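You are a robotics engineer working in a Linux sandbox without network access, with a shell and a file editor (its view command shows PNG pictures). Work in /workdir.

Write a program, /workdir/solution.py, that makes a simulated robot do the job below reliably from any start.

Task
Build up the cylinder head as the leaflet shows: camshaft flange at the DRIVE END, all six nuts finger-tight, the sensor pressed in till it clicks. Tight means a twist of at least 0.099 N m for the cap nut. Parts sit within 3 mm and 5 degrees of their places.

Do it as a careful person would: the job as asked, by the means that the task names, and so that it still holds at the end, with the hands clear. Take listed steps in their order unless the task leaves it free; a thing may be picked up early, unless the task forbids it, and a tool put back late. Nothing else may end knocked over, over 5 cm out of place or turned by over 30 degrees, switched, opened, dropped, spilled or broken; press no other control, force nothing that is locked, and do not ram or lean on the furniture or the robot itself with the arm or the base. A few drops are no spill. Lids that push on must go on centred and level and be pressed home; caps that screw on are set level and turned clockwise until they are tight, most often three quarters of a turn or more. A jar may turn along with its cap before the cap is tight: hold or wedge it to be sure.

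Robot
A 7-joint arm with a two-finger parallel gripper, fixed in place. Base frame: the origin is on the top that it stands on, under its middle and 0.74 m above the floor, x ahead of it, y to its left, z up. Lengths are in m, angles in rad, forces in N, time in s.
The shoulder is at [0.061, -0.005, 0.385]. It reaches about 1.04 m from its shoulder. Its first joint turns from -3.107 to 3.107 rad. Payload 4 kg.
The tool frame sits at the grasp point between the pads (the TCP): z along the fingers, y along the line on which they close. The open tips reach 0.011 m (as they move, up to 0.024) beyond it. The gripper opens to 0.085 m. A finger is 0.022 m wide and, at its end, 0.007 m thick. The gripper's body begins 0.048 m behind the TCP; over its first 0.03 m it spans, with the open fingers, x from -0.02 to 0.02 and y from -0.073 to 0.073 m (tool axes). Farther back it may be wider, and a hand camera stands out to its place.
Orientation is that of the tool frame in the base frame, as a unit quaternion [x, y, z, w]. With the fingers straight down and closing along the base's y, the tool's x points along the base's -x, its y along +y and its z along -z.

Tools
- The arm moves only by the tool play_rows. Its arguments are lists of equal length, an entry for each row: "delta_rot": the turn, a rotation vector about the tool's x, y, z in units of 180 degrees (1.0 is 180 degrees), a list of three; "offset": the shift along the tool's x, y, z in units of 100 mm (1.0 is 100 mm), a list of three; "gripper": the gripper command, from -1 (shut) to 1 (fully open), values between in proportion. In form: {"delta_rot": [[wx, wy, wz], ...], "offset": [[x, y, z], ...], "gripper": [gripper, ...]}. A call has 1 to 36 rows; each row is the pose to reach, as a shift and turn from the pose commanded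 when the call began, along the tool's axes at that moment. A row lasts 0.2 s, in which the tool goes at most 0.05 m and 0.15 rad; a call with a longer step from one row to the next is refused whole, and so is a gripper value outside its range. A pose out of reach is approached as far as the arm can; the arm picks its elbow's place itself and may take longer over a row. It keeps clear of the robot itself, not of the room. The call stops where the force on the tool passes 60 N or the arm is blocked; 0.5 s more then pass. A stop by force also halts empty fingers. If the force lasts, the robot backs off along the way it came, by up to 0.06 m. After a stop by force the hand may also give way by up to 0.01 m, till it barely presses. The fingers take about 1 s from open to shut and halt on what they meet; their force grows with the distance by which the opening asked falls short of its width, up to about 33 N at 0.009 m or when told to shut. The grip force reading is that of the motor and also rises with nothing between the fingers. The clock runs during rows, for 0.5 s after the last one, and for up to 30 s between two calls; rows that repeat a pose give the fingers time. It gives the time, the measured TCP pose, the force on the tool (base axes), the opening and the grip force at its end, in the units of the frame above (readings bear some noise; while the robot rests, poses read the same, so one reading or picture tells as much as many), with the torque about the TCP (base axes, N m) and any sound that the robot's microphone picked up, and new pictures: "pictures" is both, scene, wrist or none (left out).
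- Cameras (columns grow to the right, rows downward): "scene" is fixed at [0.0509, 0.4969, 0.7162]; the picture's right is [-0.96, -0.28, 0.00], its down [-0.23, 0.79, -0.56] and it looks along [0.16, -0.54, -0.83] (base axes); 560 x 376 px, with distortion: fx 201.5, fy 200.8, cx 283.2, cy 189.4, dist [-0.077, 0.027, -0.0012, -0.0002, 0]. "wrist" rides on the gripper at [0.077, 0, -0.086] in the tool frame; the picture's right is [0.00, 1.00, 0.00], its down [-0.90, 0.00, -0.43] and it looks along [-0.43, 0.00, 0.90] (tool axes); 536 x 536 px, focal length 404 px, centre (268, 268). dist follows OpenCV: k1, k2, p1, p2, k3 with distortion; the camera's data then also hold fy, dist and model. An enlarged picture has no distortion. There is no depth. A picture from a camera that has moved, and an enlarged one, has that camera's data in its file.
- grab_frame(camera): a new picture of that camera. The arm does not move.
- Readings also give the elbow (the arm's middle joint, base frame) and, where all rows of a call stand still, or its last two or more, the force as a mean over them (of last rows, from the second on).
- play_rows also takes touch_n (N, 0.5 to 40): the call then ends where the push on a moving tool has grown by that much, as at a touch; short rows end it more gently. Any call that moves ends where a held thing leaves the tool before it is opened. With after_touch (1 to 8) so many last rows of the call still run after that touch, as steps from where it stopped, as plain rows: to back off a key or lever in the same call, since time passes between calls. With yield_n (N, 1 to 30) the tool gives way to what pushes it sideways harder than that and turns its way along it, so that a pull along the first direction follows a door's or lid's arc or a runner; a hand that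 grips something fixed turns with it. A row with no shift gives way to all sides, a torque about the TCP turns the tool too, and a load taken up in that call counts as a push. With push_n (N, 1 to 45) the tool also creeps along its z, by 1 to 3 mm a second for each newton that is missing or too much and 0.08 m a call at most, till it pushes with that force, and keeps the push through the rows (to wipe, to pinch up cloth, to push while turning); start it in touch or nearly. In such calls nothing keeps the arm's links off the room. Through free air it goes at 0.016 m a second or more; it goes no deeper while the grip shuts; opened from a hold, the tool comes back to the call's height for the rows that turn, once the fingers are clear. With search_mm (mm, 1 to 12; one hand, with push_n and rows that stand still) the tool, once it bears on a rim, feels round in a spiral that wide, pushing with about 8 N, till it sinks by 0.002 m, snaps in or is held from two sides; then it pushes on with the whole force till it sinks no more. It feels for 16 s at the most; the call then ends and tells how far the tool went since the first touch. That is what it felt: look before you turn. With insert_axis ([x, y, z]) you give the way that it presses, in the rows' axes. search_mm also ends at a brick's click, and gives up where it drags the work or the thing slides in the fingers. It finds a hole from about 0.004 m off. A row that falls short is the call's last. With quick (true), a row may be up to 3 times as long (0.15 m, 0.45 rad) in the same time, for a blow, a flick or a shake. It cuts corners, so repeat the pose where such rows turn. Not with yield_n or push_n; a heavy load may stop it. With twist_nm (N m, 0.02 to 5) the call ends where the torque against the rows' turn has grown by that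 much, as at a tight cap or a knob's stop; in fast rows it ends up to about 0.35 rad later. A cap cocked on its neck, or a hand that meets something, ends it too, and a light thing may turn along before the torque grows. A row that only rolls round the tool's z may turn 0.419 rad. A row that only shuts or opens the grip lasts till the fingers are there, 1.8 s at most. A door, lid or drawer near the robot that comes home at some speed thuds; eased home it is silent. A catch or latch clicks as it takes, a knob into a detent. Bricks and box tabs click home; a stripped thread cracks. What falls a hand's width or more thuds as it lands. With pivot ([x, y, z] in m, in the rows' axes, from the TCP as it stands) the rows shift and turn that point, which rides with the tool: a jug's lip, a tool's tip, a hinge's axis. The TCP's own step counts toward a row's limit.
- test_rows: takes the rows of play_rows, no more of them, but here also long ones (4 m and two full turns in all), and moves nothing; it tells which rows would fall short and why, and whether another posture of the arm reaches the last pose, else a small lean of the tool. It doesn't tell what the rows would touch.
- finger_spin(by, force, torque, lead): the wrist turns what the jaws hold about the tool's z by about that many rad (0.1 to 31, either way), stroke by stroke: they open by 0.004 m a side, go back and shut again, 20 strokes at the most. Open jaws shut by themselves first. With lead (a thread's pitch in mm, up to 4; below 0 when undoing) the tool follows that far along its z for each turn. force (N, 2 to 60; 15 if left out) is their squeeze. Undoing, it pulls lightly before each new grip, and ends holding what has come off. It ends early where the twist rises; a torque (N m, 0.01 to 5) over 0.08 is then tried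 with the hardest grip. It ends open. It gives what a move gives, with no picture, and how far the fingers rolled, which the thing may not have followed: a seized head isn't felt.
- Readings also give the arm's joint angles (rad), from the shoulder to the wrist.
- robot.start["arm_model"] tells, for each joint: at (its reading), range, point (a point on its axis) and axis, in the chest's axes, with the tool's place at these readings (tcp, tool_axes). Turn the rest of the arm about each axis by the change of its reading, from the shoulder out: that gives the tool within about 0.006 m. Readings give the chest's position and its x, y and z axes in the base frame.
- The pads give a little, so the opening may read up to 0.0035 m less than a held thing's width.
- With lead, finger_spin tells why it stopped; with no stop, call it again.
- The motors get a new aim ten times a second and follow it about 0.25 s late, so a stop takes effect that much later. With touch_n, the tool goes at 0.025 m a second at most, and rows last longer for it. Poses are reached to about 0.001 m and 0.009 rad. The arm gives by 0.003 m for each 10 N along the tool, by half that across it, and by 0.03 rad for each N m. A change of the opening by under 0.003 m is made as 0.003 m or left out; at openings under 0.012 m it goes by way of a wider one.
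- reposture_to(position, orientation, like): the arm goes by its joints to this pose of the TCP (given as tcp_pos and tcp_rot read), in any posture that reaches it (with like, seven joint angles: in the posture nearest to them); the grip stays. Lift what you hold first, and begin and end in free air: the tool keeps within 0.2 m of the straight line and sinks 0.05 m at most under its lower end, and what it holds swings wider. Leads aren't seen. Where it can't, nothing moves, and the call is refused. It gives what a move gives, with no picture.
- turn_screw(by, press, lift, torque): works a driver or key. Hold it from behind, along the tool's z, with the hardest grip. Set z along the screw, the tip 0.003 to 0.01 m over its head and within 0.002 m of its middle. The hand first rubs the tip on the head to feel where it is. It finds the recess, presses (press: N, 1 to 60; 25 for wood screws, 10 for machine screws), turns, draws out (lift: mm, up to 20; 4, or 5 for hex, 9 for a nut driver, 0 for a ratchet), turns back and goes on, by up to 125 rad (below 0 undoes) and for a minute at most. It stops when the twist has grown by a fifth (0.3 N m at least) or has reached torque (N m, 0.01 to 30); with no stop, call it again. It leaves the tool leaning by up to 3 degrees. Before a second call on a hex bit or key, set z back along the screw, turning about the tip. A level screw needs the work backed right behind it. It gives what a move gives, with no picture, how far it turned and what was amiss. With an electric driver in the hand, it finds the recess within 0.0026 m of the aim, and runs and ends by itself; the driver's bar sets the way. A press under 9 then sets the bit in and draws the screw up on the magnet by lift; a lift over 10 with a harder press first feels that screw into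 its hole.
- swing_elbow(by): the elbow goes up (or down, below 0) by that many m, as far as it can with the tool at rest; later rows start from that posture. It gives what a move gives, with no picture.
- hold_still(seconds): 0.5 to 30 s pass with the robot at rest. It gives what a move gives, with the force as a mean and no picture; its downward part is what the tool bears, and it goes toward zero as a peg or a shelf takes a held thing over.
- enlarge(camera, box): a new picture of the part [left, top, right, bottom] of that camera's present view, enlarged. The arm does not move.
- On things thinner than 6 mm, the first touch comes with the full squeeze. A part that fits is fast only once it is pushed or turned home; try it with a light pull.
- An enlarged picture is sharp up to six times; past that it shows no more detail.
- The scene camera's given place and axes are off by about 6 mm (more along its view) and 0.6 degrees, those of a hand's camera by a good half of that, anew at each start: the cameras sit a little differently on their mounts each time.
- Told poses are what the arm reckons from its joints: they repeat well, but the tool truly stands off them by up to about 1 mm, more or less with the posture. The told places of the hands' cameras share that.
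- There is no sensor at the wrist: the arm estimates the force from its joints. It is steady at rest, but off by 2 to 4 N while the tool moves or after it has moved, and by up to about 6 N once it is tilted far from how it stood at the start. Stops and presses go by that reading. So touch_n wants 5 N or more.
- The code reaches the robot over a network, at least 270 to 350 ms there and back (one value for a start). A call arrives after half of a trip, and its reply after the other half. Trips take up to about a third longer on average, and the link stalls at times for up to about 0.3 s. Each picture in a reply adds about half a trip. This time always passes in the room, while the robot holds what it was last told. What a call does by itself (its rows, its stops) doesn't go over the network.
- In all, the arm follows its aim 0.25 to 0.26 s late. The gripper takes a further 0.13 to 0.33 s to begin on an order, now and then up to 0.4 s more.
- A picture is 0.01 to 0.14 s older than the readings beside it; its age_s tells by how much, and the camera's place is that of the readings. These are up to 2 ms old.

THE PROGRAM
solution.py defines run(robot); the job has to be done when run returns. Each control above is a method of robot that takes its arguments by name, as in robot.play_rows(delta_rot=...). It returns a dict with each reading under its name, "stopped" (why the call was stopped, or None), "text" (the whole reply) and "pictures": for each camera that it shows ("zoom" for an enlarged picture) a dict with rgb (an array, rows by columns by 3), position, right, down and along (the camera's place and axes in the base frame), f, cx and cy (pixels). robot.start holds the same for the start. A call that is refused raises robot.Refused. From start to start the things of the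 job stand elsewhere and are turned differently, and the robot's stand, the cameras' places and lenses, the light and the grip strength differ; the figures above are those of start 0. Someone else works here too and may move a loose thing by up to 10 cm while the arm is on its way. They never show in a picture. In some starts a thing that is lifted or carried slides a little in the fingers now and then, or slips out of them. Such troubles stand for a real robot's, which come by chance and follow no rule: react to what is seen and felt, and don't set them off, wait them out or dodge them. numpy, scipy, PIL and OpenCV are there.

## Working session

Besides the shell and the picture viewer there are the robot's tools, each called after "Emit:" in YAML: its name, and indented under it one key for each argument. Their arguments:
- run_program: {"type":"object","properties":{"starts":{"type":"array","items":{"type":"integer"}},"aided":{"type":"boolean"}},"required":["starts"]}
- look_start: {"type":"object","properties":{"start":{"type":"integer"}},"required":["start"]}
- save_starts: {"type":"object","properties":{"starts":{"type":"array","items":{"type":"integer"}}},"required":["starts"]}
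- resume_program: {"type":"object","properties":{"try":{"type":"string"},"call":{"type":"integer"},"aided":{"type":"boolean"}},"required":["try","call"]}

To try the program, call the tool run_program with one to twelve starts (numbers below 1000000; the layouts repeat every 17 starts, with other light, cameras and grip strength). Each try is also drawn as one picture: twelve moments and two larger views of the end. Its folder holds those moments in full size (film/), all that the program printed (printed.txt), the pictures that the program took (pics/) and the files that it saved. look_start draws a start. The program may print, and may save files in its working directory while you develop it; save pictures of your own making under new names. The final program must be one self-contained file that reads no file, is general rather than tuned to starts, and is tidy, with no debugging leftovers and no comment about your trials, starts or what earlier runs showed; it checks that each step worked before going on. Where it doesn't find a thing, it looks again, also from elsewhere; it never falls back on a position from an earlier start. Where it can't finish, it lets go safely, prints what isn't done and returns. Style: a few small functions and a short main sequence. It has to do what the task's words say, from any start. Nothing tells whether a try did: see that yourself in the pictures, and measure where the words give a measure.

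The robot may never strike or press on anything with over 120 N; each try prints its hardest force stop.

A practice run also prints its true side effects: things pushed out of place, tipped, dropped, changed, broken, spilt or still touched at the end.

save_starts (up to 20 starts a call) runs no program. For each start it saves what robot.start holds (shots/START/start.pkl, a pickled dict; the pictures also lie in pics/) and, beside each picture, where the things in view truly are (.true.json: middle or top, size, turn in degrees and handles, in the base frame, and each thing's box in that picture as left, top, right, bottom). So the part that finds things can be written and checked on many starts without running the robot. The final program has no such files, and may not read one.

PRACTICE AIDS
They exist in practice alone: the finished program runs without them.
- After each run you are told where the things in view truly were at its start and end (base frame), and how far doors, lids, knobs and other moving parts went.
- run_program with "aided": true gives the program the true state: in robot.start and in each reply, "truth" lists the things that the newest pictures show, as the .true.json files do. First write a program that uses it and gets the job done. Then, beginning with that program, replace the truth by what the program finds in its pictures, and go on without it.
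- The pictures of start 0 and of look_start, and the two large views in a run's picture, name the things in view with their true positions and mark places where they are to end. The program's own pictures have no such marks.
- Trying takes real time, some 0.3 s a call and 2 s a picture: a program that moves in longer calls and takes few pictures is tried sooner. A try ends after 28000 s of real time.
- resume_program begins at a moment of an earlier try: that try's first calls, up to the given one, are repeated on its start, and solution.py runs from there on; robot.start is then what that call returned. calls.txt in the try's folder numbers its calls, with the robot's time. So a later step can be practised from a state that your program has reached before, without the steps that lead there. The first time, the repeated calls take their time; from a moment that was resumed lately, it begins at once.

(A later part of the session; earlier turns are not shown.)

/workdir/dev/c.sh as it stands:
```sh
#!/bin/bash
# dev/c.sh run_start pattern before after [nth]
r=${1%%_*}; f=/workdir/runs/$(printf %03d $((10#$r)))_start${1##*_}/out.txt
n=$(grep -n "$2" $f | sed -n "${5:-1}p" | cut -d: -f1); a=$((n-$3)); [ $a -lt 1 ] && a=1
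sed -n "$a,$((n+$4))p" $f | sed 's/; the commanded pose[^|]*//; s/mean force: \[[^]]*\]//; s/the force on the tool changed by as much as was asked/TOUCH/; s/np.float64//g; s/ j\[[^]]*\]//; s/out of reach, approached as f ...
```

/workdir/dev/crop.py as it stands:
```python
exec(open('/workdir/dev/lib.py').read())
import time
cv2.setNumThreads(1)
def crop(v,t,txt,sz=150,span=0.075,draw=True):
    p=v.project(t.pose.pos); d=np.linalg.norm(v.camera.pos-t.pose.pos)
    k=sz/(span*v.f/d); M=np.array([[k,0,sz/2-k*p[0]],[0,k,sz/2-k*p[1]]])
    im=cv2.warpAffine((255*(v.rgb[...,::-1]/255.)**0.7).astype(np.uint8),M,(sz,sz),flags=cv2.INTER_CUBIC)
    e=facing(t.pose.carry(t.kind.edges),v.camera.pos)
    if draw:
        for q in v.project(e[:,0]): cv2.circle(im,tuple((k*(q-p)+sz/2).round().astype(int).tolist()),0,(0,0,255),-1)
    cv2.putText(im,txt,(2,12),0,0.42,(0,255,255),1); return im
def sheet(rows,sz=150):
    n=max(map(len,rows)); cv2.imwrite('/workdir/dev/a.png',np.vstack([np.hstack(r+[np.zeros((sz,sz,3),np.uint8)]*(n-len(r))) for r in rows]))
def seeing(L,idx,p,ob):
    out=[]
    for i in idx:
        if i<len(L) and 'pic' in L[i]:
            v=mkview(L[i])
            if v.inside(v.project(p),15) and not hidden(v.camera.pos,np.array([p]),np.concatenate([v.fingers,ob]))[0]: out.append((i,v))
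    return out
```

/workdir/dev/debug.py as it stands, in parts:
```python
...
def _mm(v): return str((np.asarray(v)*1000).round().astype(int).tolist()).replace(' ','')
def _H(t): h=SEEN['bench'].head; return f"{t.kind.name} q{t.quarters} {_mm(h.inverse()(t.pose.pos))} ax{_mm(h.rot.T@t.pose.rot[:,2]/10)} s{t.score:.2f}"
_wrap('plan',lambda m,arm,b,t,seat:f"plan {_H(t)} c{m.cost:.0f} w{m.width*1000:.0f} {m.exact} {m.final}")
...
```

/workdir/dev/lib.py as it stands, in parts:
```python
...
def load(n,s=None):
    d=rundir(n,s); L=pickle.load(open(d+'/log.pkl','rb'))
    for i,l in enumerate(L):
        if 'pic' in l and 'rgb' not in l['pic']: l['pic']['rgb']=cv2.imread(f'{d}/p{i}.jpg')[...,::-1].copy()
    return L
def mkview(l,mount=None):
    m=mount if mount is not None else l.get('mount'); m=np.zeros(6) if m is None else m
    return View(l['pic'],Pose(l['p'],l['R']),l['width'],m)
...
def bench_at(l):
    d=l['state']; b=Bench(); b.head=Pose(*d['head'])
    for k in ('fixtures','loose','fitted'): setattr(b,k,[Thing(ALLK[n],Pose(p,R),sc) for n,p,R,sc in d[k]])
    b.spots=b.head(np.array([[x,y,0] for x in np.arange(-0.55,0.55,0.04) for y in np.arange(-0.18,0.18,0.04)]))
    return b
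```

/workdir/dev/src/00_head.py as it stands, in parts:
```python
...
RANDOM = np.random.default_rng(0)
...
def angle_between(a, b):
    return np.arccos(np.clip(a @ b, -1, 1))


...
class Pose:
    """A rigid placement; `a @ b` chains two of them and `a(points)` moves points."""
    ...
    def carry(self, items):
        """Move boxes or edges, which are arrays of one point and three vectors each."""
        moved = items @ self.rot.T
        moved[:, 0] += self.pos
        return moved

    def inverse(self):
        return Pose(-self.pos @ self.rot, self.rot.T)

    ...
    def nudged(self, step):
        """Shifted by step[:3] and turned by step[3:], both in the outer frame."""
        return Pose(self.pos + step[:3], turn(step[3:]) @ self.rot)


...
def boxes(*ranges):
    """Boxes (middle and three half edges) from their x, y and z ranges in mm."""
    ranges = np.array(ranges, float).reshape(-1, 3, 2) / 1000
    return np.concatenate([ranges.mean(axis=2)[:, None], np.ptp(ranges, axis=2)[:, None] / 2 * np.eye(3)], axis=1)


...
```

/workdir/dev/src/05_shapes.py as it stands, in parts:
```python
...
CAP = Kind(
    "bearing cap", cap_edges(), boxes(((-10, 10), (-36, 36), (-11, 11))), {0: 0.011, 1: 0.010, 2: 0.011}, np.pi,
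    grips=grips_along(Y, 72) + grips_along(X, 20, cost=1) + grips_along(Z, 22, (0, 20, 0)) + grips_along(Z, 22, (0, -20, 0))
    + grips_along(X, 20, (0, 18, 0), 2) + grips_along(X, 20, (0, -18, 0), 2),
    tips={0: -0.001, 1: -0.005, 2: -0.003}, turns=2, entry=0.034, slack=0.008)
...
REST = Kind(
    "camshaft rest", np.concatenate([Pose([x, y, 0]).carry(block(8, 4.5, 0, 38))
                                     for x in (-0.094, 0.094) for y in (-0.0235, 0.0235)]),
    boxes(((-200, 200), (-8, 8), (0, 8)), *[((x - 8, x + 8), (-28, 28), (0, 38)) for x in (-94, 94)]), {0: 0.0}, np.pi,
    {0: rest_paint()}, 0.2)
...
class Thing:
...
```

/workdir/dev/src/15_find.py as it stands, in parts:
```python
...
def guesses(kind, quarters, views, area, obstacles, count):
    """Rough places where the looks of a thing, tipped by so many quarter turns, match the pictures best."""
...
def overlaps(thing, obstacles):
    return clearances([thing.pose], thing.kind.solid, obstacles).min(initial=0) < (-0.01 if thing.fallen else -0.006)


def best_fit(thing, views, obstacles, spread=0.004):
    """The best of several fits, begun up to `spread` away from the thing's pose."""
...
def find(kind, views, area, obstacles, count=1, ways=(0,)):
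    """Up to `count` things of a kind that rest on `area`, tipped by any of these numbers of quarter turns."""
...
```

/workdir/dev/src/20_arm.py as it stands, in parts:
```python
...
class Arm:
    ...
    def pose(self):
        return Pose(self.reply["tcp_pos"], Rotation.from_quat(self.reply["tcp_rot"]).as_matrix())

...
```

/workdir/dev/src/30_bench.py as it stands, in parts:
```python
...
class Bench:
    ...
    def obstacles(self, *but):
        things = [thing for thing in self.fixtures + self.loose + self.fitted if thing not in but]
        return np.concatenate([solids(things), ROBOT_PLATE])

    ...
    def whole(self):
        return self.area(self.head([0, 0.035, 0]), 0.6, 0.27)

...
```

Emit:
run_program:
  starts: [50,65,36,66,38,39,40,42,46,62,67,35]

```text
start 50: the program ran to its end; ended at 1636 s after 677 calls; force stops 0; side effects: none; picture: runs/031_start50/film.png
truly, at the start (base frame, m): bucket tappet middle [0.178, -0.209, 0.013], turned 43.0 degrees; bucket tappet middle [0.439, -0.268, 0.013], turned 122.0 degrees; bucket tappet middle [0.467, -0.116, 0.016], turned 12.0 degrees; bucket tappet middle [0.201, -0.056, 0.013], turned 96.0 degrees; bucket tappet middle [0.369, -0.138, 0.016], turned -6.0 degrees; bucket tappet middle [0.291, -0.292, 0.013], turned -177.0 degrees; bucket tappet middle [0.487, -0.332, 0.013], turned 42.0 degrees; bucket tappet middle [0.369, -0.283, 0.013], turned 66.0 degrees; camshaft middle [0.506, 0.197, 0.034], turned 85.0 degrees; bearing cap middle [0.365, 0.514, 0.014], turned 156.0 degrees; bearing cap middle [0.478, 0.722, 0.011], turned -119.0 degrees; bearing cap middle [0.473, 0.624, 0.014], turned 180.0 degrees; cap nut middle [0.461, 0.554, 0.009], turned 129.0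 degrees; cap nut middle [0.308, 0.521, 0.009], turned 3.0 degrees; cap nut middle [0.447, 0.507, 0.009], turned 13.0 degrees; cap nut middle [0.369, 0.576, 0.009], turned 95.0 degrees
truly, at the end (base frame, m): bucket tappet middle [0.325, 0.25, 0.092], turned -89.0 degrees; bucket tappet middle [0.325, 0.322, 0.092], turned -115.0 degrees; bucket tappet middle [0.325, 0.358, 0.092], turned 99.0 degrees; bucket tappet middle [0.325, 0.286, 0.092], turned -161.0 degrees; camshaft middle [0.325, 0.197, 0.131], turned 90.0 degrees; bearing cap middle [0.325, 0.21, 0.142], turned 90.0 degrees; bearing cap middle [0.324, 0.398, 0.142], turned 90.0 degrees; bearing cap middle [0.325, 0.022, 0.142], turned 90.0 degrees; cap nut middle [0.351, 0.21, 0.159], turned 85.0 degrees; cap nut middle [0.351, 0.022, 0.159], turned 25.0 degrees; cap nut middle [0.299, 0.022, 0.159], turned -44.0 degrees; cap nut middle [0.351, 0.398, 0.159], turned -4.0 degrees; cap nut middle [0.299, 0.398, 0.159], turned -74.0 degrees; camshaft sensor middle [0.279, 0.34, 0.102], turned 34.0 degrees; camshaft rest middle [0.506, 0.207, 0.019], turned 85.0 degrees; cylinder head leaflet middle [0.065, 0.603, 0.133], turned 93.0 degrees
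The cylinder head is built up.
 real 1399 calls 677

start 65: the program ran to its end; ended at 1881 s after 793 calls; force stops 0; side effects: none; picture: runs/031_start65/film.png
truly, at the start (base frame, m): bucket tappet middle [0.11, -0.452, 0.013], turned -82.0 degrees; bucket tappet middle [0.198, -0.377, 0.016], turned 31.0 degrees; bucket tappet middle [0.377, -0.385, 0.013], turned 117.0 degrees; bucket tappet middle [0.35, -0.256, 0.013], turned -121.0 degrees; bucket tappet middle [0.444, -0.333, 0.013], turned 43.0 degrees; bucket tappet middle [0.273, -0.355, 0.016], turned -7.0 degrees; bucket tappet middle [0.281, -0.278, 0.016], turned 131.0 degrees; bucket tappet middle [0.112, -0.212, 0.013], turned -63.0 degrees; camshaft middle [0.524, -0.169, 0.034], turned 45.0 degrees; bearing cap middle [0.756, 0.054, 0.014], turned -167.0 degrees; bearing cap middle [0.688, 0.119, 0.014], turned 51.0 degrees; bearing cap middle [0.885, 0.194, 0.011], turned 6.0 degrees; cap nut middle [0.605, 0.183, 0.009], turned -59.0 degrees; cap nut middle [0.617, 0.149, 0.009], turned 5.0 degrees; cap nut middle [0.795, 0.117, 0.009], turned 126.0 degrees; cap nut middle [0.655, 0.207, 0.009], turned 108.0 degrees
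truly, at the end (base frame, m): bucket tappet middle [0.442, -0.018, 0.092], turned 37.0 degrees; bucket tappet middle [0.36, -0.1, 0.092], turned 107.0 degrees; bucket tappet middle [0.334, -0.126, 0.092], turned -153.0 degrees; bucket tappet middle [0.518, 0.058, 0.092], turned -30.0 degrees; bucket tappet middle [0.467, 0.007, 0.092], turned 119.0 degrees; bucket tappet middle [0.309, -0.151, 0.092], turned 114.0 degrees; bucket tappet middle [0.493, 0.033, 0.092], turned -47.0 degrees; bucket tappet middle [0.385, -0.074, 0.092], turned 58.0 degrees; camshaft middle [0.405, -0.055, 0.131], turned 45.0 degrees; bearing cap middle [0.281, -0.179, 0.142], turned -135.0 degrees; bearing cap middle [0.414, -0.045, 0.142], turned 45.0 degrees; bearing cap middle [0.547, 0.086, 0.142], turned -135.0 degrees; cap nut middle [0.565, 0.068, 0.159], turned -136.0 degrees; cap nut middle [0.299, -0.197, 0.159], turned -72.0 degrees; cap nut middle [0.432, -0.064, 0.159], turned 43.0 degrees; cap nut middle [0.528, 0.105, 0.159], turned 125.0 degrees
The cylinder head is built up.
 real 1638 calls 793

start 36: the program ran to its end; ended at 583 s after 266 calls; force stops 0; side effects: none; picture: runs/031_start36/film.png
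truly, at the start (base frame, m): bucket tappet middle [0.313, -0.142, 0.016], turned 110.0 degrees; bucket tappet middle [0.245, -0.166, 0.016], turned -172.0 degrees; bucket tappet middle [0.382, -0.226, 0.016], turned 163.0 degrees; bucket tappet middle [0.141, -0.119, 0.013], turned 46.0 degrees; bucket tappet middle [0.446, -0.327, 0.013], turned 39.0 degrees; bucket tappet middle [0.285, -0.238, 0.016], turned 20.0 degrees; bucket tappet middle [0.172, -0.318, 0.013], turned -23.0 degrees; camshaft middle [0.409, 0.182, 0.034], turned 89.0 degrees; bearing cap middle [0.384, 0.729, 0.011], turned -10.0 degrees; bearing cap middle [0.423, 0.504, 0.014], turned 154.0 degrees; bearing cap middle [0.17, 0.428, 0.011], turned 167.0 degrees; cap nut middle [0.338, 0.535, 0.009], turned 132.0 degrees; cap nut middle [0.247, 0.568, 0.009], turned 144.0 degrees; cap nut middle [0.393, 0.575, 0.009], turned -180.0 degrees; cap nut middle [0.311, 0.613, 0.009], turned -13.0 degrees; cap nut middle [0.353, 0.595, 0.009], turned -138.0 degrees
truly, at the end (base frame, m): bucket tappet middle [0.275, 0.286, 0.092], turned -98.0 degrees; bucket tappet middle [0.275, 0.17, 0.092], turned -37.0 degrees; bucket tappet middle [0.274, 0.098, 0.092], turned -76.0 degrees; bucket tappet middle [0.274, 0.358, 0.092], turned -31.0 degrees; bucket tappet middle [0.275, 0.134, 0.092], turned 146.0 degrees; bucket tappet middle [0.275, 0.25, 0.092], turned 129.0 degrees; bucket tappet middle [0.275, 0.322, 0.092], turned -3.0 degrees; camshaft middle [0.275, 0.198, 0.131], turned 90.0 degrees; bearing cap middle [0.274, 0.21, 0.142], turned 90.0 degrees; bearing cap middle [0.418, 0.273, 0.028], turned 167.0 degrees; cap nut middle [0.338, 0.535, 0.009], turned 132.0 degrees; cap nut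 middle [0.247, 0.568, 0.009], turned 144.0 degrees; cap nut middle [0.393, 0.575, 0.009], turned -180.0 degrees; cap nut middle [0.311, 0.613, 0.009], turned -13.0 degrees; cap nut middle [0.353, 0.595, 0.009], turned -138.0 degrees; cap nut middle [0.223, 0.693, 0.006], turned -173.0 degrees
the bearing cap slipped out of the fingers; trying again
the bearing cap is not where it was; trying again
Stopped: no bearing cap is to be seen. Not fitted: {'bearing cap': 1, 'nut': 6, 'sensor': 1}
 real 662 calls 266

start 66: the program ran to its end; ended at 1904 s after 773 calls; force stops 0; side effects: none; picture: runs/031_start66/film.png
truly, at the start (base frame, m): bucket tappet middle [0.468, -0.135, 0.016], turned -94.0 degrees; bucket tappet middle [0.399, -0.065, 0.016], turned 16.0 degrees; bucket tappet middle [0.433, -0.306, 0.013], turned 105.0 degrees; bucket tappet middle [0.36, -0.164, 0.016], turned -143.0 degrees; bucket tappet middle [0.539, 0.116, 0.013], turned -103.0 degrees; bucket tappet middle [0.196, -0.138, 0.013], turned -25.0 degrees; bucket tappet middle [0.28, -0.193, 0.016], turned -123.0 degrees; bucket tappet middle [0.334, -0.276, 0.013], turned -97.0 degrees; camshaft middle [0.466, 0.189, 0.034], turned 92.0 degrees; bearing cap middle [0.393, 0.452, 0.012], turned -93.0 degrees; bearing cap middle [0.466, 0.567, 0.014], turned 177.0 degrees; bearing cap middle [0.503, 0.686, 0.011], turned -73.0 degrees; cap nut middle [0.411, 0.517, 0.009], turned -34.0 degrees; cap nut middle [0.296, 0.485, 0.009], turned -132.0 degrees; cap nut middle [0.416, 0.574, 0.009], turned 83.0 degrees; cap nut middle [0.309, 0.589, 0.009], turned -67.0 degrees
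truly, at the end (base frame, m): bucket tappet middle [0.325, 0.358, 0.092], turned -93.0 degrees; bucket tappet middle [0.325, 0.25, 0.092], turned -54.0 degrees; bucket tappet middle [0.325, 0.322, 0.092], turned -60.0 degrees; bucket tappet middle [0.325, 0.286, 0.092], turned 11.0 degrees; camshaft middle [0.325, 0.198, 0.131], turned 90.0 degrees; bearing cap middle [0.324, 0.398, 0.142], turned -89.0 degrees; bearing cap middle [0.324, 0.211, 0.142], turned 90.0 degrees; cap nut middle [0.351, 0.21, 0.159], turned 29.0 degrees; cap nut middle [0.299, 0.398, 0.159], turned -69.0 degrees; cap nut middle [0.351, 0.398, 0.159], turned -99.0 degrees; camshaft sensor middle [0.279, 0.34, 0.102], turned 7.0 degrees; cylinder head leaflet middle [0.002, 0.463, 0.133], turned 74.0 degrees; camshaft rest middle [0.465, 0.199, 0.019], turned 92.0 degrees
the tappet slipped out of the fingers; trying again
The cylinder head is built up.
 real 1649 calls 773

start 38: the program ran to its end; ended at 1706 s after 715 calls; force stops 0; side effects: none; picture: runs/031_start38/film.png
truly, at the start (base frame, m): bucket tappet middle [0.23, -0.418, 0.016], turned -53.0 degrees; bucket tappet middle [-0.052, -0.384, 0.013], turned 118.0 degrees; bucket tappet middle [0.16, -0.444, 0.016], turned -11.0 degrees; bucket tappet middle [0.053, -0.567, 0.013], turned 179.0 degrees; bucket tappet middle [0.039, -0.272, 0.013], turned 71.0 degrees; bucket tappet middle [-0.058, -0.496, 0.013], turned 156.0 degrees; bucket tappet middle [0.092, -0.383, 0.016], turned 91.0 degrees; bucket tappet middle [0.115, -0.6, 0.013], turned -72.0 degrees; camshaft middle [0.43, -0.245, 0.034], turned 57.0 degrees; bearing cap middle [0.673, 0.285, 0.011], turned -36.0 degrees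; bearing cap middle [0.657, 0.198, 0.014], turned 38.0 degrees; bearing cap middle [0.662, 0.031, 0.014], turned 157.0 degrees; cap nut middle [0.608, 0.057, 0.009], turned -168.0 degrees; cap nut middle [0.435, 0.121, 0.006], turned 45.0 degrees; cap nut middle [0.543, 0.102, 0.009], turned 67.0 degrees; cap nut middle [0.58, 0.089, 0.009], turned 49.0 degrees
truly, at the end (base frame, m): bucket tappet middle [0.264, -0.196, 0.092], turned -115.0 degrees; bucket tappet middle [0.289, -0.17, 0.092], turned -48.0 degrees; bucket tappet middle [0.314, -0.145, 0.092], turned 109.0 degrees; bucket tappet middle [0.422, -0.038, 0.092], turned -46.0 degrees; bucket tappet middle [0.397, -0.063, 0.092], turned -137.0 degrees; bucket tappet middle [0.238, -0.222, 0.092], turned -54.0 degrees; bucket tappet middle [0.448, -0.012, 0.092], turned -178.0 degrees; bucket tappet middle [0.371, -0.088, 0.092], turned 103.0 degrees; camshaft middle [0.333, -0.126, 0.131], turned 45.0 degrees; bearing cap middle [0.477, 0.017, 0.142], turned 45.0 degrees; bearing cap middle [0.343, -0.116, 0.142], turned 45.0 degrees; bearing cap middle [0.21, -0.25, 0.142], turned -135.0 degrees; cap nut middle [0.228, -0.268, 0.159], turned 71.0 degrees; cap nut middle [0.458, 0.035, 0.159], turned -91.0 degrees; cap nut middle [0.192, -0.231, 0.159], turned -30.0 degrees; cap nut middle [0.325, -0.098, 0.159], turned 121.0 degrees
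The cylinder head is built up.
 real 1495 calls 715

start 39: the program ran to its end; ended at 1835 s after 797 calls; force stops 0; side effects: none; picture: runs/031_start39/film.png
truly, at the start (base frame, m): bucket tappet middle [0.35, -0.085, 0.016], turned 35.0 degrees; bucket tappet middle [0.349, -0.184, 0.016], turned -6.0 degrees; bucket tappet middle [0.356, -0.279, 0.013], turned -125.0 degrees; bucket tappet middle [0.408, -0.023, 0.013], turned 139.0 degrees; bucket tappet middle [0.443, -0.273, 0.013], turned -67.0 degrees; bucket tappet middle [0.306, -0.265, 0.013], turned 1.0 degrees; bucket tappet middle [0.195, -0.11, 0.014], turned -38.0 degrees; bucket tappet middle [0.242, -0.255, 0.015], turned 90.0 degrees; camshaft middle [0.502, 0.21, 0.021], turned 92.0 degrees; bearing cap middle [0.359, 0.44, 0.013], turned 10.0 degrees; bearing cap middle [0.288, 0.679, 0.013], turned 148.0 degrees; bearing cap middle [0.189, 0.5, 0.011], turned -5.0 degrees; camshaft sensor middle [0.389, 0.087, 0.011], turned -38.0 degrees; camshaft rest middle [0.44, 0.211, 0.019], turned 90.0 degrees
truly, at the end (base frame, m): bucket tappet middle [0.275, 0.322, 0.092], turned 157.0 degrees; bucket tappet middle [0.275, 0.358, 0.092], turned -166.0 degrees; bucket tappet middle [0.275, 0.25, 0.092], turned 81.0 degrees; bucket tappet middle [0.275, 0.286, 0.092], turned -90.0 degrees; camshaft middle [0.275, 0.197, 0.131], turned 90.0 degrees; bearing cap middle [0.275, 0.398, 0.142], turned -90.0 degrees; bearing cap middle [0.275, 0.21, 0.142], turned -90.0 degrees; bearing cap middle [0.275, 0.023, 0.142], turned -90.0 degrees; cap nut middle [0.301, 0.398, 0.159], turned -84.0 degrees; cap nut middle [0.249, 0.398, 0.159], turned 17.0 degrees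; cap nut middle [0.301, 0.21, 0.159], turned -60.0 degrees; camshaft sensor middle [0.229, 0.34, 0.102], turned 128.0 degrees; camshaft rest middle [0.44, 0.211, 0.019], turned 90.0 degrees; cylinder head leaflet middle [-0.019, 0.54, 0.133], turned 90.0 degrees
the nut did not come up with the fingers; trying again
The cylinder head is built up.
 real 1593 calls 797

start 40: the program ran to its end; ended at 1859 s after 806 calls; force stops 0; side effects: none; picture: runs/031_start40/film.png
truly, at the start (base frame, m): bucket tappet middle [0.512, -0.235, 0.013], turned -58.0 degrees; bucket tappet middle [0.392, -0.046, 0.016], turned -86.0 degrees; bucket tappet middle [0.468, -0.1, 0.016], turned 102.0 degrees; bucket tappet middle [0.34, -0.138, 0.016], turned 154.0 degrees; bucket tappet middle [0.197, -0.23, 0.013], turned -148.0 degrees; bucket tappet middle [0.402, -0.129, 0.016], turned 166.0 degrees; bucket tappet middle [0.545, -0.08, 0.013], turned 14.0 degrees; bucket tappet middle [0.43, -0.254, 0.013], turned -22.0 degrees; camshaft middle [0.476, 0.245, 0.034], turned 98.0 degrees; bearing cap middle [0.375, 0.547, 0.014], turned -60.0 degrees; bearing cap middle [0.355, 0.77, 0.011], turned -111.0 degrees; bearing cap middle [0.252, 0.743, 0.011], turned -127.0 degrees; camshaft sensor middle [0.147, -0.018, 0.011], turned -14.0 degrees; sensor stand middle [0.342, -0.027, 0.012], turned 90.0 degrees
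truly, at the end (base frame, m): bucket tappet middle [0.325, 0.372, 0.092], turned 37.0 degrees; bucket tappet middle [0.325, 0.408, 0.092], turned 50.0 degrees; bucket tappet middle [0.325, 0.336, 0.092], turned -25.0 degrees; bucket tappet middle [0.325, 0.3, 0.092], turned 80.0 degrees; camshaft middle [0.325, 0.247, 0.131], turned 90.0 degrees; bearing cap middle [0.325, 0.449, 0.142], turned -90.0 degrees; bearing cap middle [0.325, 0.259, 0.142], turned 90.0 degrees; cap nut middle [0.299, 0.448, 0.159], turned 109.0 degrees; cap nut middle [0.351, 0.448, 0.159], turned 119.0 degrees; cap nut middle [0.351, 0.26, 0.159], turned 170.0 degrees; camshaft sensor middle [0.279, 0.39, 0.102], turned -84.0 degrees; cylinder head leaflet middle [0.036, 0.468, 0.133], turned 88.0 degrees; camshaft rest middle [0.474, 0.255, 0.019], turned 98.0 degrees
the nut shows differently at each look; trying again
the sensor slipped out of the fingers; trying again
the sensor slipped out of the fingers; trying again
the sensor slipped out of the fingers; trying again
The cylinder head is built up.
 real 1593 calls 806

start 42: the program ran to its end; ended at 1770 s after 720 calls; force stops 0; side effects: none; picture: runs/031_start42/film.png
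truly, at the start (base frame, m): bucket tappet middle [0.418, -0.262, 0.013], turned -104.0 degrees; bucket tappet middle [0.435, -0.099, 0.016], turned -57.0 degrees; bucket tappet middle [0.328, -0.083, 0.016], turned -120.0 degrees; bucket tappet middle [0.414, 0.023, 0.013], turned 174.0 degrees; bucket tappet middle [0.514, -0.245, 0.013], turned -21.0 degrees; bucket tappet middle [0.27, -0.265, 0.013], turned -116.0 degrees; bucket tappet middle [0.166, -0.115, 0.013], turned -45.0 degrees; bucket tappet middle [0.429, 0.164, 0.013], turned 107.0 degrees; camshaft middle [0.506, 0.246, 0.034], turned 93.0 degrees; bearing cap middle [0.242, 0.698, 0.013], turned 42.0 degrees; bearing cap middle [0.359, 0.754, 0.011], turned 178.0 degrees; bearing cap middle [0.415, 0.49, 0.013], turned 14.0 degrees; cap nut middle [0.309, 0.667, 0.009], turned 174.0 degrees; cap nut middle [0.176, 0.625, 0.006], turned -157.0 degrees; cap nut middle [0.439, 0.749, 0.006], turned -42.0 degrees; camshaft sensor middle [0.237, 0.031, 0.011], turned -132.0 degrees
truly, at the end (base frame, m): bucket tappet middle [0.325, 0.336, 0.092], turned -29.0 degrees; bucket tappet middle [0.325, 0.408, 0.092], turned -34.0 degrees; bucket tappet middle [0.325, 0.3, 0.092], turned 61.0 degrees; bucket tappet middle [0.325, 0.372, 0.092], turned -138.0 degrees; camshaft middle [0.325, 0.247, 0.131], turned 90.0 degrees; bearing cap middle [0.325, 0.261, 0.142], turned 90.0 degrees; bearing cap middle [0.325, 0.073, 0.142], turned -90.0 degrees; bearing cap middle [0.325, 0.449, 0.142], turned -90.0 degrees; cap nut middle [0.299, 0.448, 0.159], turned 78.0 degrees; cap nut middle [0.299, 0.072, 0.159], turned 76.0 degrees; cap nut middle [0.351, 0.26, 0.159], turned 178.0 degrees; cap nut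 middle [0.351, 0.448, 0.159], turned -152.0 degrees; camshaft sensor middle [0.279, 0.39, 0.102], turned -52.0 degrees; camshaft rest middle [0.504, 0.256, 0.019], turned 93.0 degrees; cylinder head leaflet middle [0.003, 0.619, 0.133], turned 85.0 degrees
the tappet slipped out of the fingers; trying again
The cylinder head is built up.
 real 1521 calls 720

start 46: the program ran to its end; ended at 1755 s after 693 calls; force stops 0; side effects: none; picture: runs/031_start46/film.png
truly, at the start (base frame, m): bucket tappet middle [0.121, -0.492, 0.013], turned 4.0 degrees; bucket tappet middle [0.274, -0.424, 0.016], turned -104.0 degrees; bucket tappet middle [0.196, -0.312, 0.016], turned -26.0 degrees; bucket tappet middle [0.248, -0.343, 0.016], turned -95.0 degrees; bucket tappet middle [0.116, -0.279, 0.016], turned -139.0 degrees; bucket tappet middle [0.052, -0.386, 0.013], turned 74.0 degrees; bucket tappet middle [0.202, -0.526, 0.013], turned 177.0 degrees; bucket tappet middle [0.146, -0.385, 0.016], turned 9.0 degrees; camshaft middle [0.513, -0.149, 0.034], turned 38.0 degrees; bearing cap middle [0.888, 0.217, 0.011], turned -111.0 degrees; bearing cap middle [0.73, 0.339, 0.011], turned -75.0 degrees; bearing cap middle [0.827, 0.135, 0.014], turned -8.0 degrees; cap nut middle [0.719, -0.001, 0.007], turned 144.0 degrees; cap nut middle [0.675, 0.09, 0.009], turned 101.0 degrees; cap nut middle [0.758, 0.08, 0.009], turned -94.0 degrees; cap nut middle [0.707, 0.109, 0.009], turned -103.0 degrees
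truly, at the end (base frame, m): bucket tappet middle [0.467, 0.008, 0.092], turned 94.0 degrees; bucket tappet middle [0.335, -0.125, 0.092], turned 47.0 degrees; bucket tappet middle [0.518, 0.059, 0.092], turned 83.0 degrees; bucket tappet middle [0.442, -0.018, 0.092], turned -19.0 degrees; bucket tappet middle [0.493, 0.033, 0.092], turned -34.0 degrees; bucket tappet middle [0.309, -0.151, 0.092], turned -168.0 degrees; bucket tappet middle [0.359, -0.1, 0.092], turned -79.0 degrees; bucket tappet middle [0.385, -0.075, 0.092], turned 86.0 degrees; camshaft middle [0.405, -0.055, 0.131], turned 45.0 degrees; bearing cap middle [0.546, 0.087, 0.142], turned 45.0 degrees; bearing cap middle [0.414, -0.046, 0.142], turned -134.0 degrees; bearing cap middle [0.28, -0.179, 0.142], turned -135.0 degrees; cap nut middle [0.528, 0.105, 0.159], turned 93.0 degrees; cap nut middle [0.565, 0.068, 0.159], turned -137.0 degrees; cap nut middle [0.395, -0.028, 0.159], turned 32.0 degrees; cap nut middle [0.432, -0.064, 0.159], turned 13.0 degrees
the tappet did not come up with the fingers; trying again
The cylinder head is built up.
 real 1514 calls 693

start 62: the program ran to its end; ended at 1825 s after 740 calls; force stops 0; side effects: none; picture: runs/031_start62/film.png
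truly, at the start (base frame, m): bucket tappet middle [0.382, -0.397, 0.013], turned 49.0 degrees; bucket tappet middle [0.041, -0.469, 0.015], turned 36.0 degrees; bucket tappet middle [0.308, -0.457, 0.013], turned 94.0 degrees; bucket tappet middle [0.207, -0.585, 0.013], turned 87.0 degrees; bucket tappet middle [0.018, -0.316, 0.013], turned -56.0 degrees; bucket tappet middle [0.373, -0.225, 0.013], turned -163.0 degrees; bucket tappet middle [0.08, -0.553, 0.013], turned 10.0 degrees; bucket tappet middle [0.07, -0.195, 0.013], turned -105.0 degrees; camshaft middle [0.453, -0.24, 0.034], turned 45.0 degrees; bearing cap middle [0.576, -0.003, 0.013], turned 81.0 degrees; bearing cap middle [0.499, 0.084, 0.013], turned 158.0 degrees; bearing cap middle [0.76, 0.051, 0.014], turned -38.0 degrees; cap nut middle [0.579, 0.134, 0.009], turned 31.0 degrees; cap nut middle [0.599, 0.066, 0.009], turned 87.0 degrees; cap nut middle [0.647, 0.041, 0.009], turned -144.0 degrees; cap nut middle [0.557, 0.22, 0.006], turned 37.0 degrees
truly, at the end (base frame, m): bucket tappet middle [0.422, -0.038, 0.092], turned 158.0 degrees; bucket tappet middle [0.29, -0.171, 0.092], turned 34.0 degrees; bucket tappet middle [0.314, -0.145, 0.092], turned -162.0 degrees; bucket tappet middle [0.371, -0.089, 0.092], turned 177.0 degrees; bucket tappet middle [0.238, -0.221, 0.092], turned -69.0 degrees; bucket tappet middle [0.447, -0.012, 0.092], turned -89.0 degrees; bucket tappet middle [0.264, -0.196, 0.092], turned -5.0 degrees; bucket tappet middle [0.396, -0.063, 0.092], turned -13.0 degrees; camshaft middle [0.334, -0.126, 0.131], turned 45.0 degrees; bearing cap middle [0.21, -0.249, 0.142], turned 45.0 degrees; bearing cap middle [0.476, 0.016, 0.142], turned 45.0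 degrees; bearing cap middle [0.343, -0.116, 0.142], turned 45.0 degrees; cap nut middle [0.494, -0.002, 0.159], turned -74.0 degrees; cap nut middle [0.192, -0.231, 0.159], turned -28.0 degrees; cap nut middle [0.228, -0.268, 0.159], turned -134.0 degrees; cap nut middle [0.325, -0.098, 0.159], turned -25.0 degrees
the camshaft is not where it was; trying again
The cylinder head is built up.
 real 1597 calls 740

start 67: the program ran to its end; ended at 1884 s after 816 calls; force stops 0; side effects: none; picture: runs/031_start67/film.png
truly, at the start (base frame, m): bucket tappet middle [0.178, -0.209, 0.013], turned 43.0 degrees; bucket tappet middle [0.439, -0.268, 0.013], turned 122.0 degrees; bucket tappet middle [0.467, -0.116, 0.016], turned 12.0 degrees; bucket tappet middle [0.201, -0.056, 0.013], turned 96.0 degrees; bucket tappet middle [0.369, -0.139, 0.016], turned -6.0 degrees; bucket tappet middle [0.291, -0.293, 0.013], turned -177.0 degrees; bucket tappet middle [0.487, -0.333, 0.013], turned 42.0 degrees; bucket tappet middle [0.369, -0.283, 0.013], turned 66.0 degrees; camshaft middle [0.506, 0.197, 0.034], turned 85.0 degrees; bearing cap middle [0.366, 0.514, 0.014], turned 156.0 degrees; bearing cap middle [0.478, 0.722, 0.011], turned -119.0 degrees; bearing cap middle [0.473, 0.624, 0.014], turned 180.0 degrees; cap nut middle [0.461, 0.553, 0.009], turned 129.0 degrees; cap nut middle [0.309, 0.521, 0.009], turned 3.0 degrees; cap nut middle [0.447, 0.506, 0.009], turned 13.0 degrees; cap nut middle [0.369, 0.576, 0.009], turned 95.0 degrees
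truly, at the end (base frame, m): bucket tappet middle [0.325, 0.133, 0.092], turned -167.0 degrees; bucket tappet middle [0.325, 0.098, 0.092], turned 133.0 degrees; bucket tappet middle [0.325, 0.322, 0.092], turned -113.0 degrees; bucket tappet middle [0.325, 0.358, 0.092], turned 113.0 degrees; bucket tappet middle [0.325, 0.062, 0.092], turned -43.0 degrees; bucket tappet middle [0.325, 0.286, 0.092], turned 148.0 degrees; bucket tappet middle [0.325, 0.25, 0.092], turned -127.0 degrees; camshaft middle [0.325, 0.197, 0.131], turned 90.0 degrees; bearing cap middle [0.325, 0.21, 0.142], turned -90.0 degrees; bearing cap middle [0.325, 0.398, 0.142], turned 90.0 degrees; bearing cap middle [0.325, 0.022, 0.142], turned 90.0 degrees; cap nut middle [0.351, 0.21, 0.159], turned 15.0 degrees; cap nut middle [0.351, 0.398, 0.159], turned -7.0 degrees; cap nut middle [0.351, 0.022, 0.159], turned -29.0 degrees; cap nut middle [0.299, 0.022, 0.159], turned 74.0 degrees; cap nut middle [0.299, 0.21, 0.159], turned -102.0 degrees
the tappet slipped out of the fingers; trying again
the bearing cap slipped out of the fingers; trying again
the bearing cap slipped out of the fingers; trying again
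the sensor slipped out of the fingers; trying again
The cylinder head is built up.
 real 1590 calls 816

start 35: the program ran to its end; ended at 1744 s after 720 calls; force stops 0; side effects: none; picture: runs/031_start35/film.png
truly, at the start (base frame, m): bucket tappet middle [0.36, -0.146, 0.016], turned -60.0 degrees; bucket tappet middle [0.498, -0.02, 0.013], turned 10.0 degrees; bucket tappet middle [0.499, -0.193, 0.013], turned 151.0 degrees; bucket tappet middle [0.427, -0.122, 0.016], turned 80.0 degrees; bucket tappet middle [0.383, -0.271, 0.013], turned -2.0 degrees; bucket tappet middle [0.285, -0.314, 0.013], turned -40.0 degrees; bucket tappet middle [0.172, 0.243, 0.013], turned -22.0 degrees; bucket tappet middle [0.145, -0.138, 0.013], turned -25.0 degrees; camshaft middle [0.393, 0.177, 0.034], turned 86.0 degrees; bearing cap middle [0.306, 0.686, 0.013], turned 124.0 degrees; bearing cap middle [0.098, 0.549, 0.011], turned 0.0 degrees; bearing cap middle [0.359, 0.536, 0.014], turned 172.0 degrees; sensor stand middle [0.292, -0.077, 0.012], turned 90.0 degrees
truly, at the end (base frame, m): bucket tappet middle [0.275, 0.286, 0.092], turned -89.0 degrees; bucket tappet middle [0.275, 0.25, 0.092], turned 147.0 degrees; bucket tappet middle [0.275, 0.322, 0.092], turned -129.0 degrees; bucket tappet middle [0.275, 0.358, 0.092], turned -85.0 degrees; camshaft middle [0.275, 0.197, 0.131], turned 90.0 degrees; bearing cap middle [0.275, 0.398, 0.142], turned 90.0 degrees; bearing cap middle [0.275, 0.211, 0.142], turned 90.0 degrees; cap nut middle [0.249, 0.398, 0.159], turned -133.0 degrees; cap nut middle [0.301, 0.21, 0.159], turned -152.0 degrees; cap nut middle [0.301, 0.398, 0.159], turned 27.0 degrees; camshaft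 sensor middle [0.229, 0.34, 0.102], turned 18.0 degrees; camshaft rest middle [0.393, 0.187, 0.019], turned 86.0 degrees; cylinder head leaflet middle [-0.072, 0.539, 0.133], turned 92.0 degrees
The cylinder head is built up.
 real 1521 calls 720
```

```bash
cd /workdir; W=170 dev/c.sh 31_36 'slipped' 3 70 | grep -v "travel<view\|raise_elbow\|fit_part<" | awk '/pic/{printf "%s ",$3; next}{print}' | head -30; python3 - <<'E'
exec(open('/workdir/dev/crop.py').read())
L=load(31,36); b=bench_at(L[-1]); p=np.array([0.418,0.273,0.028]); print(b.head.inverse()(p),[(t.kind.name,b.head.inverse()(t.pose.pos)) for t in b.fixtures])
S=seeing(L,range(48,len(L)),p+0.015*Z,b.obstacles()); print([i for i,v in S])
t=Thing(CAP,Pose(p))
sheet([[crop(v,t,str(i),280,0.16,False) for i,v in S[:5]],[crop(v,t,str(i),280,0.16,False) for i,v in S[5:10]]],280)
E
```

```text
  [181] grip<grasp  n1 t390 H[294.2,-149.4,30.7] L22 F[0,-1,1] w71.8 e5 
  [182] feel<grasp touch_n=25 n1 t391 H[295.1,-149.3,38.8] L22 F[0,-1,-2] w71.8 e5 
  [183] travel<carry  n26 t395 H[-4.4,-132.3,90.2] L3 F[0,0,0] w44.5 e5 stopped in row 13: the held thing left the tool
the bearing cap slipped out of the fingers; trying again
50 51 52  find bearing cap:  q1 [13,-254,11] ax[0,99,-11] s0.45
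 find bearing cap: 
53 54 55  locate bearing cap q1 [11,-257,10] ax[0,100,0] s0.16 d[3,-2,-1,-25,114,-5]
 find bearing cap: 
the bearing cap is not where it was; trying again
56 57 58  find bearing cap: 
 find bearing cap: 
 plan bearing cap q0 [218,105,12] ax[0,0,100] s0.61 c16 w72 True True
  [204] travel<approach  n15 t439 H[218.3,106.2,81.6] L22 F[-1,3,1] w85.1 e11 
59  locate bearing cap q0 [218,104,11] ax[0,0,100] s0.75 d[1,0,-1,0,0,0]
 find bearing cap:  q0 [218,104,11] ax[0,0,100] s0.75
  [207] move<grasp  n1 t442 H[217.9,105.0,65.8] L22 F[0,2,-1] w85.1 e5 
  [208] feel<grasp touch_n=8 n4 t445 H[217.9,105.3,25.8] L22 F[-1,1,2] w85.1 e6 
  [209] grip<grasp  n1 t447 H[217.8,105.4,26.3] L22 F[0,2,1] w71.8 e6 
  [210] feel<grasp touch_n=25 n1 t448 H[218.2,104.8,34.3] L22 F[1,1,-2] w71.8 e6 
  [211] travel<carry  n28 t454 H[-187.1,0.0,210.8] L22 F[-1,1,-1] w71.8 e7 
60  held [1,1,16]
  [213] move<insert  n1 t456 H[-187.5,-0.1,199.7] L22 F[-1,2,0] w71.8 e8 
  [214] feel<insert touch_n=6 n5 t459 H[-186.8,-0.7,157.2] L22 F[-1,2,0] w71.8 e9 stopped in row 5: TOUCH
  [215] grip<let_go  n1 t460 H[-186.8,-0.7,157.2] L22 F[-3,2,-1] w82.1 e9 
  [216] move<let_go  n2 t462 H[-187.1,-0.1,212.6] L22 F[-2,2,-4] w82.1 e7 
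61  seated bearing cap 0.5
62 63 64 65 66 67 68 69  find bearing cap: 
 find bearing cap: 
70 71 72 [ 0.0624 -0.1436  0.0282] [('cylinder head', array([0., 0., 0.])), ('leaflet', array([0.2463, 0.1824, 0.0017])), ('sensor stand', array([-0.2876, -0.0176,  0.0122])), ('camshaft rest', array([-0.0177, -0.1344, -0.0006]))]
[50, 51, 52, 54, 55, 56, 58, 65, 66, 73, 74, 81, 82]
```

View /workdir/dev/a.png

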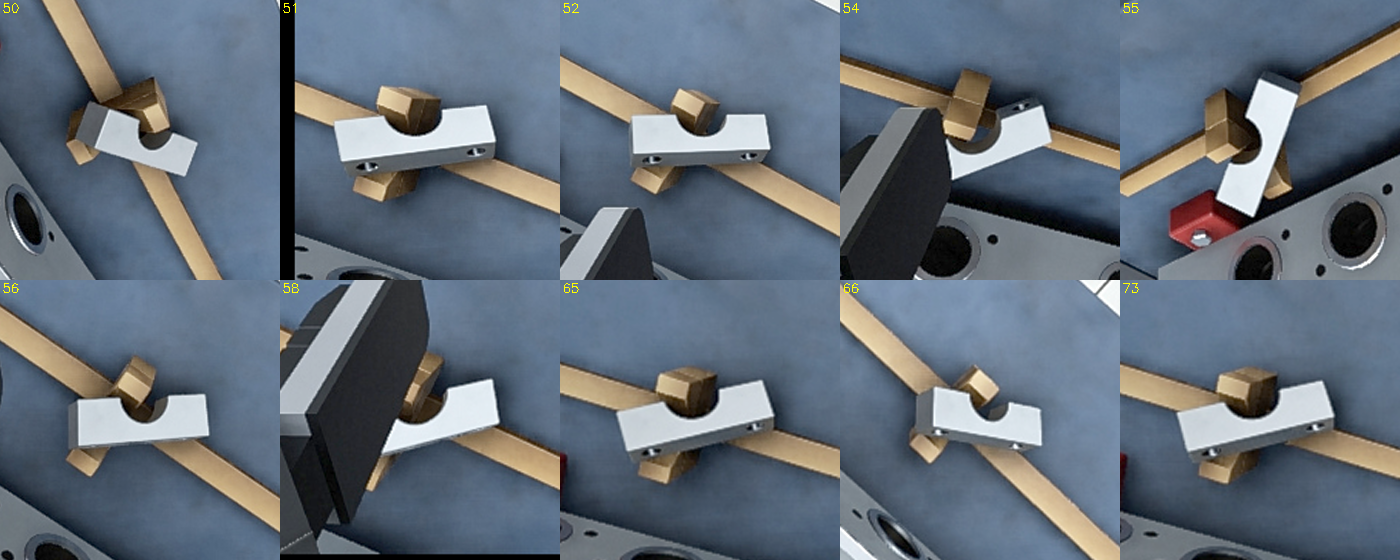

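```bash
cd /workdir && export OMP_NUM_THREADS=1 OPENBLAS_NUM_THREADS=1 && cat > /tmp/s36.py <<'E'
exec(open('/workdir/dev/crop.py').read())
L=load(31,36); p=np.array([0.418,0.273,0.028])
for idx in ((50,51,52),(56,57,58),range(62,70)):
    b=bench_at(L[idx[0]]); V=[mkview(L[i]) for i in idx]; H=b.head.inverse()
    ob=b.obstacles(*[t for t in b.fixtures if t.kind is REST])
    for z in (0.008,0.016,0.024):
        t0=time.time()
        area=b.area(p+[0.02,-0.06,0],0.18,0.18,z) if len(idx)==3 else b.whole()+[[0,0,z],[0]*3,[0]*3,[0]*3]
        F=find(CAP,V,area,ob,2,(0,1,2))
        print(idx[0],z,[(t.quarters,(H(t.pose.pos)*1000).round().tolist(),round(float(t.score),2),round(np.degrees(angle_between(t.upward,Z)))) for t in F],f'{time.time()-t0:.0f}s',flush=True)
E
python3 /tmp/s36.py
```

```text
50 0.008 [(1, [-96.0, -254.0, 18.0], 0.46, 6), (1, [13.0, -253.0, 18.0], 0.43, 8)] 3s
50 0.016 [(1, [-58.0, -253.0, 26.0], 0.46, 7), (1, [13.0, -252.0, 26.0], 0.44, 8)] 3s
50 0.024 [(1, [23.0, -251.0, 33.0], 0.42, 7), (1, [96.0, -252.0, 32.0], 0.4, 6)] 3s
56 0.008 [] 2s
56 0.016 [(1, [61.0, -148.0, 27.0], 0.42, 6)] 2s
56 0.024 [] 2s
62 0.008 [(1, [61.0, -146.0, 20.0], 0.43, 7)] 9s
62 0.016 [(1, [65.0, -145.0, 28.0], 0.44, 6)] 9s
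62 0.024 [(1, [64.0, -146.0, 31.0], 0.45, 6)] 9s
```

```bash
cd /workdir && export OMP_NUM_THREADS=1 OPENBLAS_NUM_THREADS=1 && cat > /tmp/s36.py <<'E'
exec(open('/workdir/dev/crop.py').read())
L=load(31,36); p=np.array([0.418,0.273,0.028])
def tumbled(thing,views,obstacles):
    for spread in (1,0.7,0.4):
        starts=RANDOM.normal(0,spread,(10,6))*np.repeat([0.003,0.25],3)
        thing=max([thing]+[best_fit(Thing(thing.kind,thing.pose.nudged(s)),views,obstacles,0) for s in starts],key=lambda t:t.score)
    return thing
rows=[]
for idx in ((50,51,52),(56,57,58),range(62,70)):
    b=bench_at(L[idx[0]]); V=[mkview(L[i]) for i in idx]; H=b.head.inverse()
    ob=np.concatenate([b.obstacles(*[t for t in b.fixtures if t.kind is REST]),b.head.carry(boxes(((-900,900),(-600,-240),(-50,50))))])
    t0=time.time(); C=[]
    for z in (0.008,0.018):
        area=b.area(p+[0.02,-0.06,0],0.18,0.18,z) if len(idx)==3 else b.whole()+[[0,0,z],[0]*3,[0]*3,[0]*3]
        for q in (0,1,2):
            C+=[best_fit(g,V,ob,0) for g in itertools.islice((g for g in guesses(CAP,q,V,area,ob,40) if not overlaps(g,ob)),4)]
    C.sort(key=lambda t:-t.score)
    print(idx[0],f'{time.time()-t0:.0f}s'); r=[]
    for c in C[:7]:
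        t=tumbled(c,V,ob); print('  ',round(c.score,2),t.quarters,(H(t.pose.pos)*1000).round().tolist(),round(float(t.score),2),round(np.degrees(angle_between(t.upward,Z))),overlaps(t,ob))
        r.append(crop(V[1] if len(V)==3 and idx[0]==50 else V[0] if len(V)==3 else V[3],t,f'{t.score:.2f}',180,0.11))
    print(f'{time.time()-t0:.0f}s',flush=True); rows.append(r)
sheet(rows,180)
E
python3 /tmp/s36.py
```

```text
50 3s
   0.35 1 [64.0, -148.0, 20.0] 0.38 6 False
   0.3 1 [65.0, -148.0, 27.0] 0.44 16 False
   0.29 1 [-141.0, -128.0, 27.0] 0.33 9 False
   0.25 1 [-107.0, -125.0, 20.0] 0.29 9 False
   0.25 1 [56.0, -140.0, 15.0] 0.32 24 False
   0.23 0 [58.0, -134.0, 25.0] 0.23 0 False
   0.22 1 [48.0, -128.0, 24.0] 0.25 0 False
8s
56 3s
   0.4 1 [63.0, -144.0, 28.0] 0.73 34 False
   0.38 1 [60.0, -144.0, 20.0] 0.55 16 False
   0.33 0 [-158.0, -121.0, 25.0] 0.34 19 False
   0.33 0 [-158.0, -117.0, 17.0] 0.48 22 False
   0.31 1 [-141.0, -121.0, 19.0] 0.34 9 False
   0.28 0 [-134.0, -123.0, 29.0] 0.39 25 False
   0.27 1 [-141.0, -112.0, 23.0] 0.31 12 False
5s
62 16s
   0.43 1 [56.0, -150.0, 14.0] 0.47 35 False
   0.42 1 [57.0, -152.0, 32.0] 0.47 10 False
   0.41 1 [65.0, -146.0, 28.0] 0.63 27 False
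   0.37 0 [64.0, -147.0, 33.0] 0.47 10 False
   0.29 0 [55.0, -150.0, 21.0] 0.36 32 False
   0.28 1 [105.0, 81.0, 20.0] 0.29 7 False
   0.27 2 [65.0, -145.0, 27.0] 0.43 7 False
20s
```

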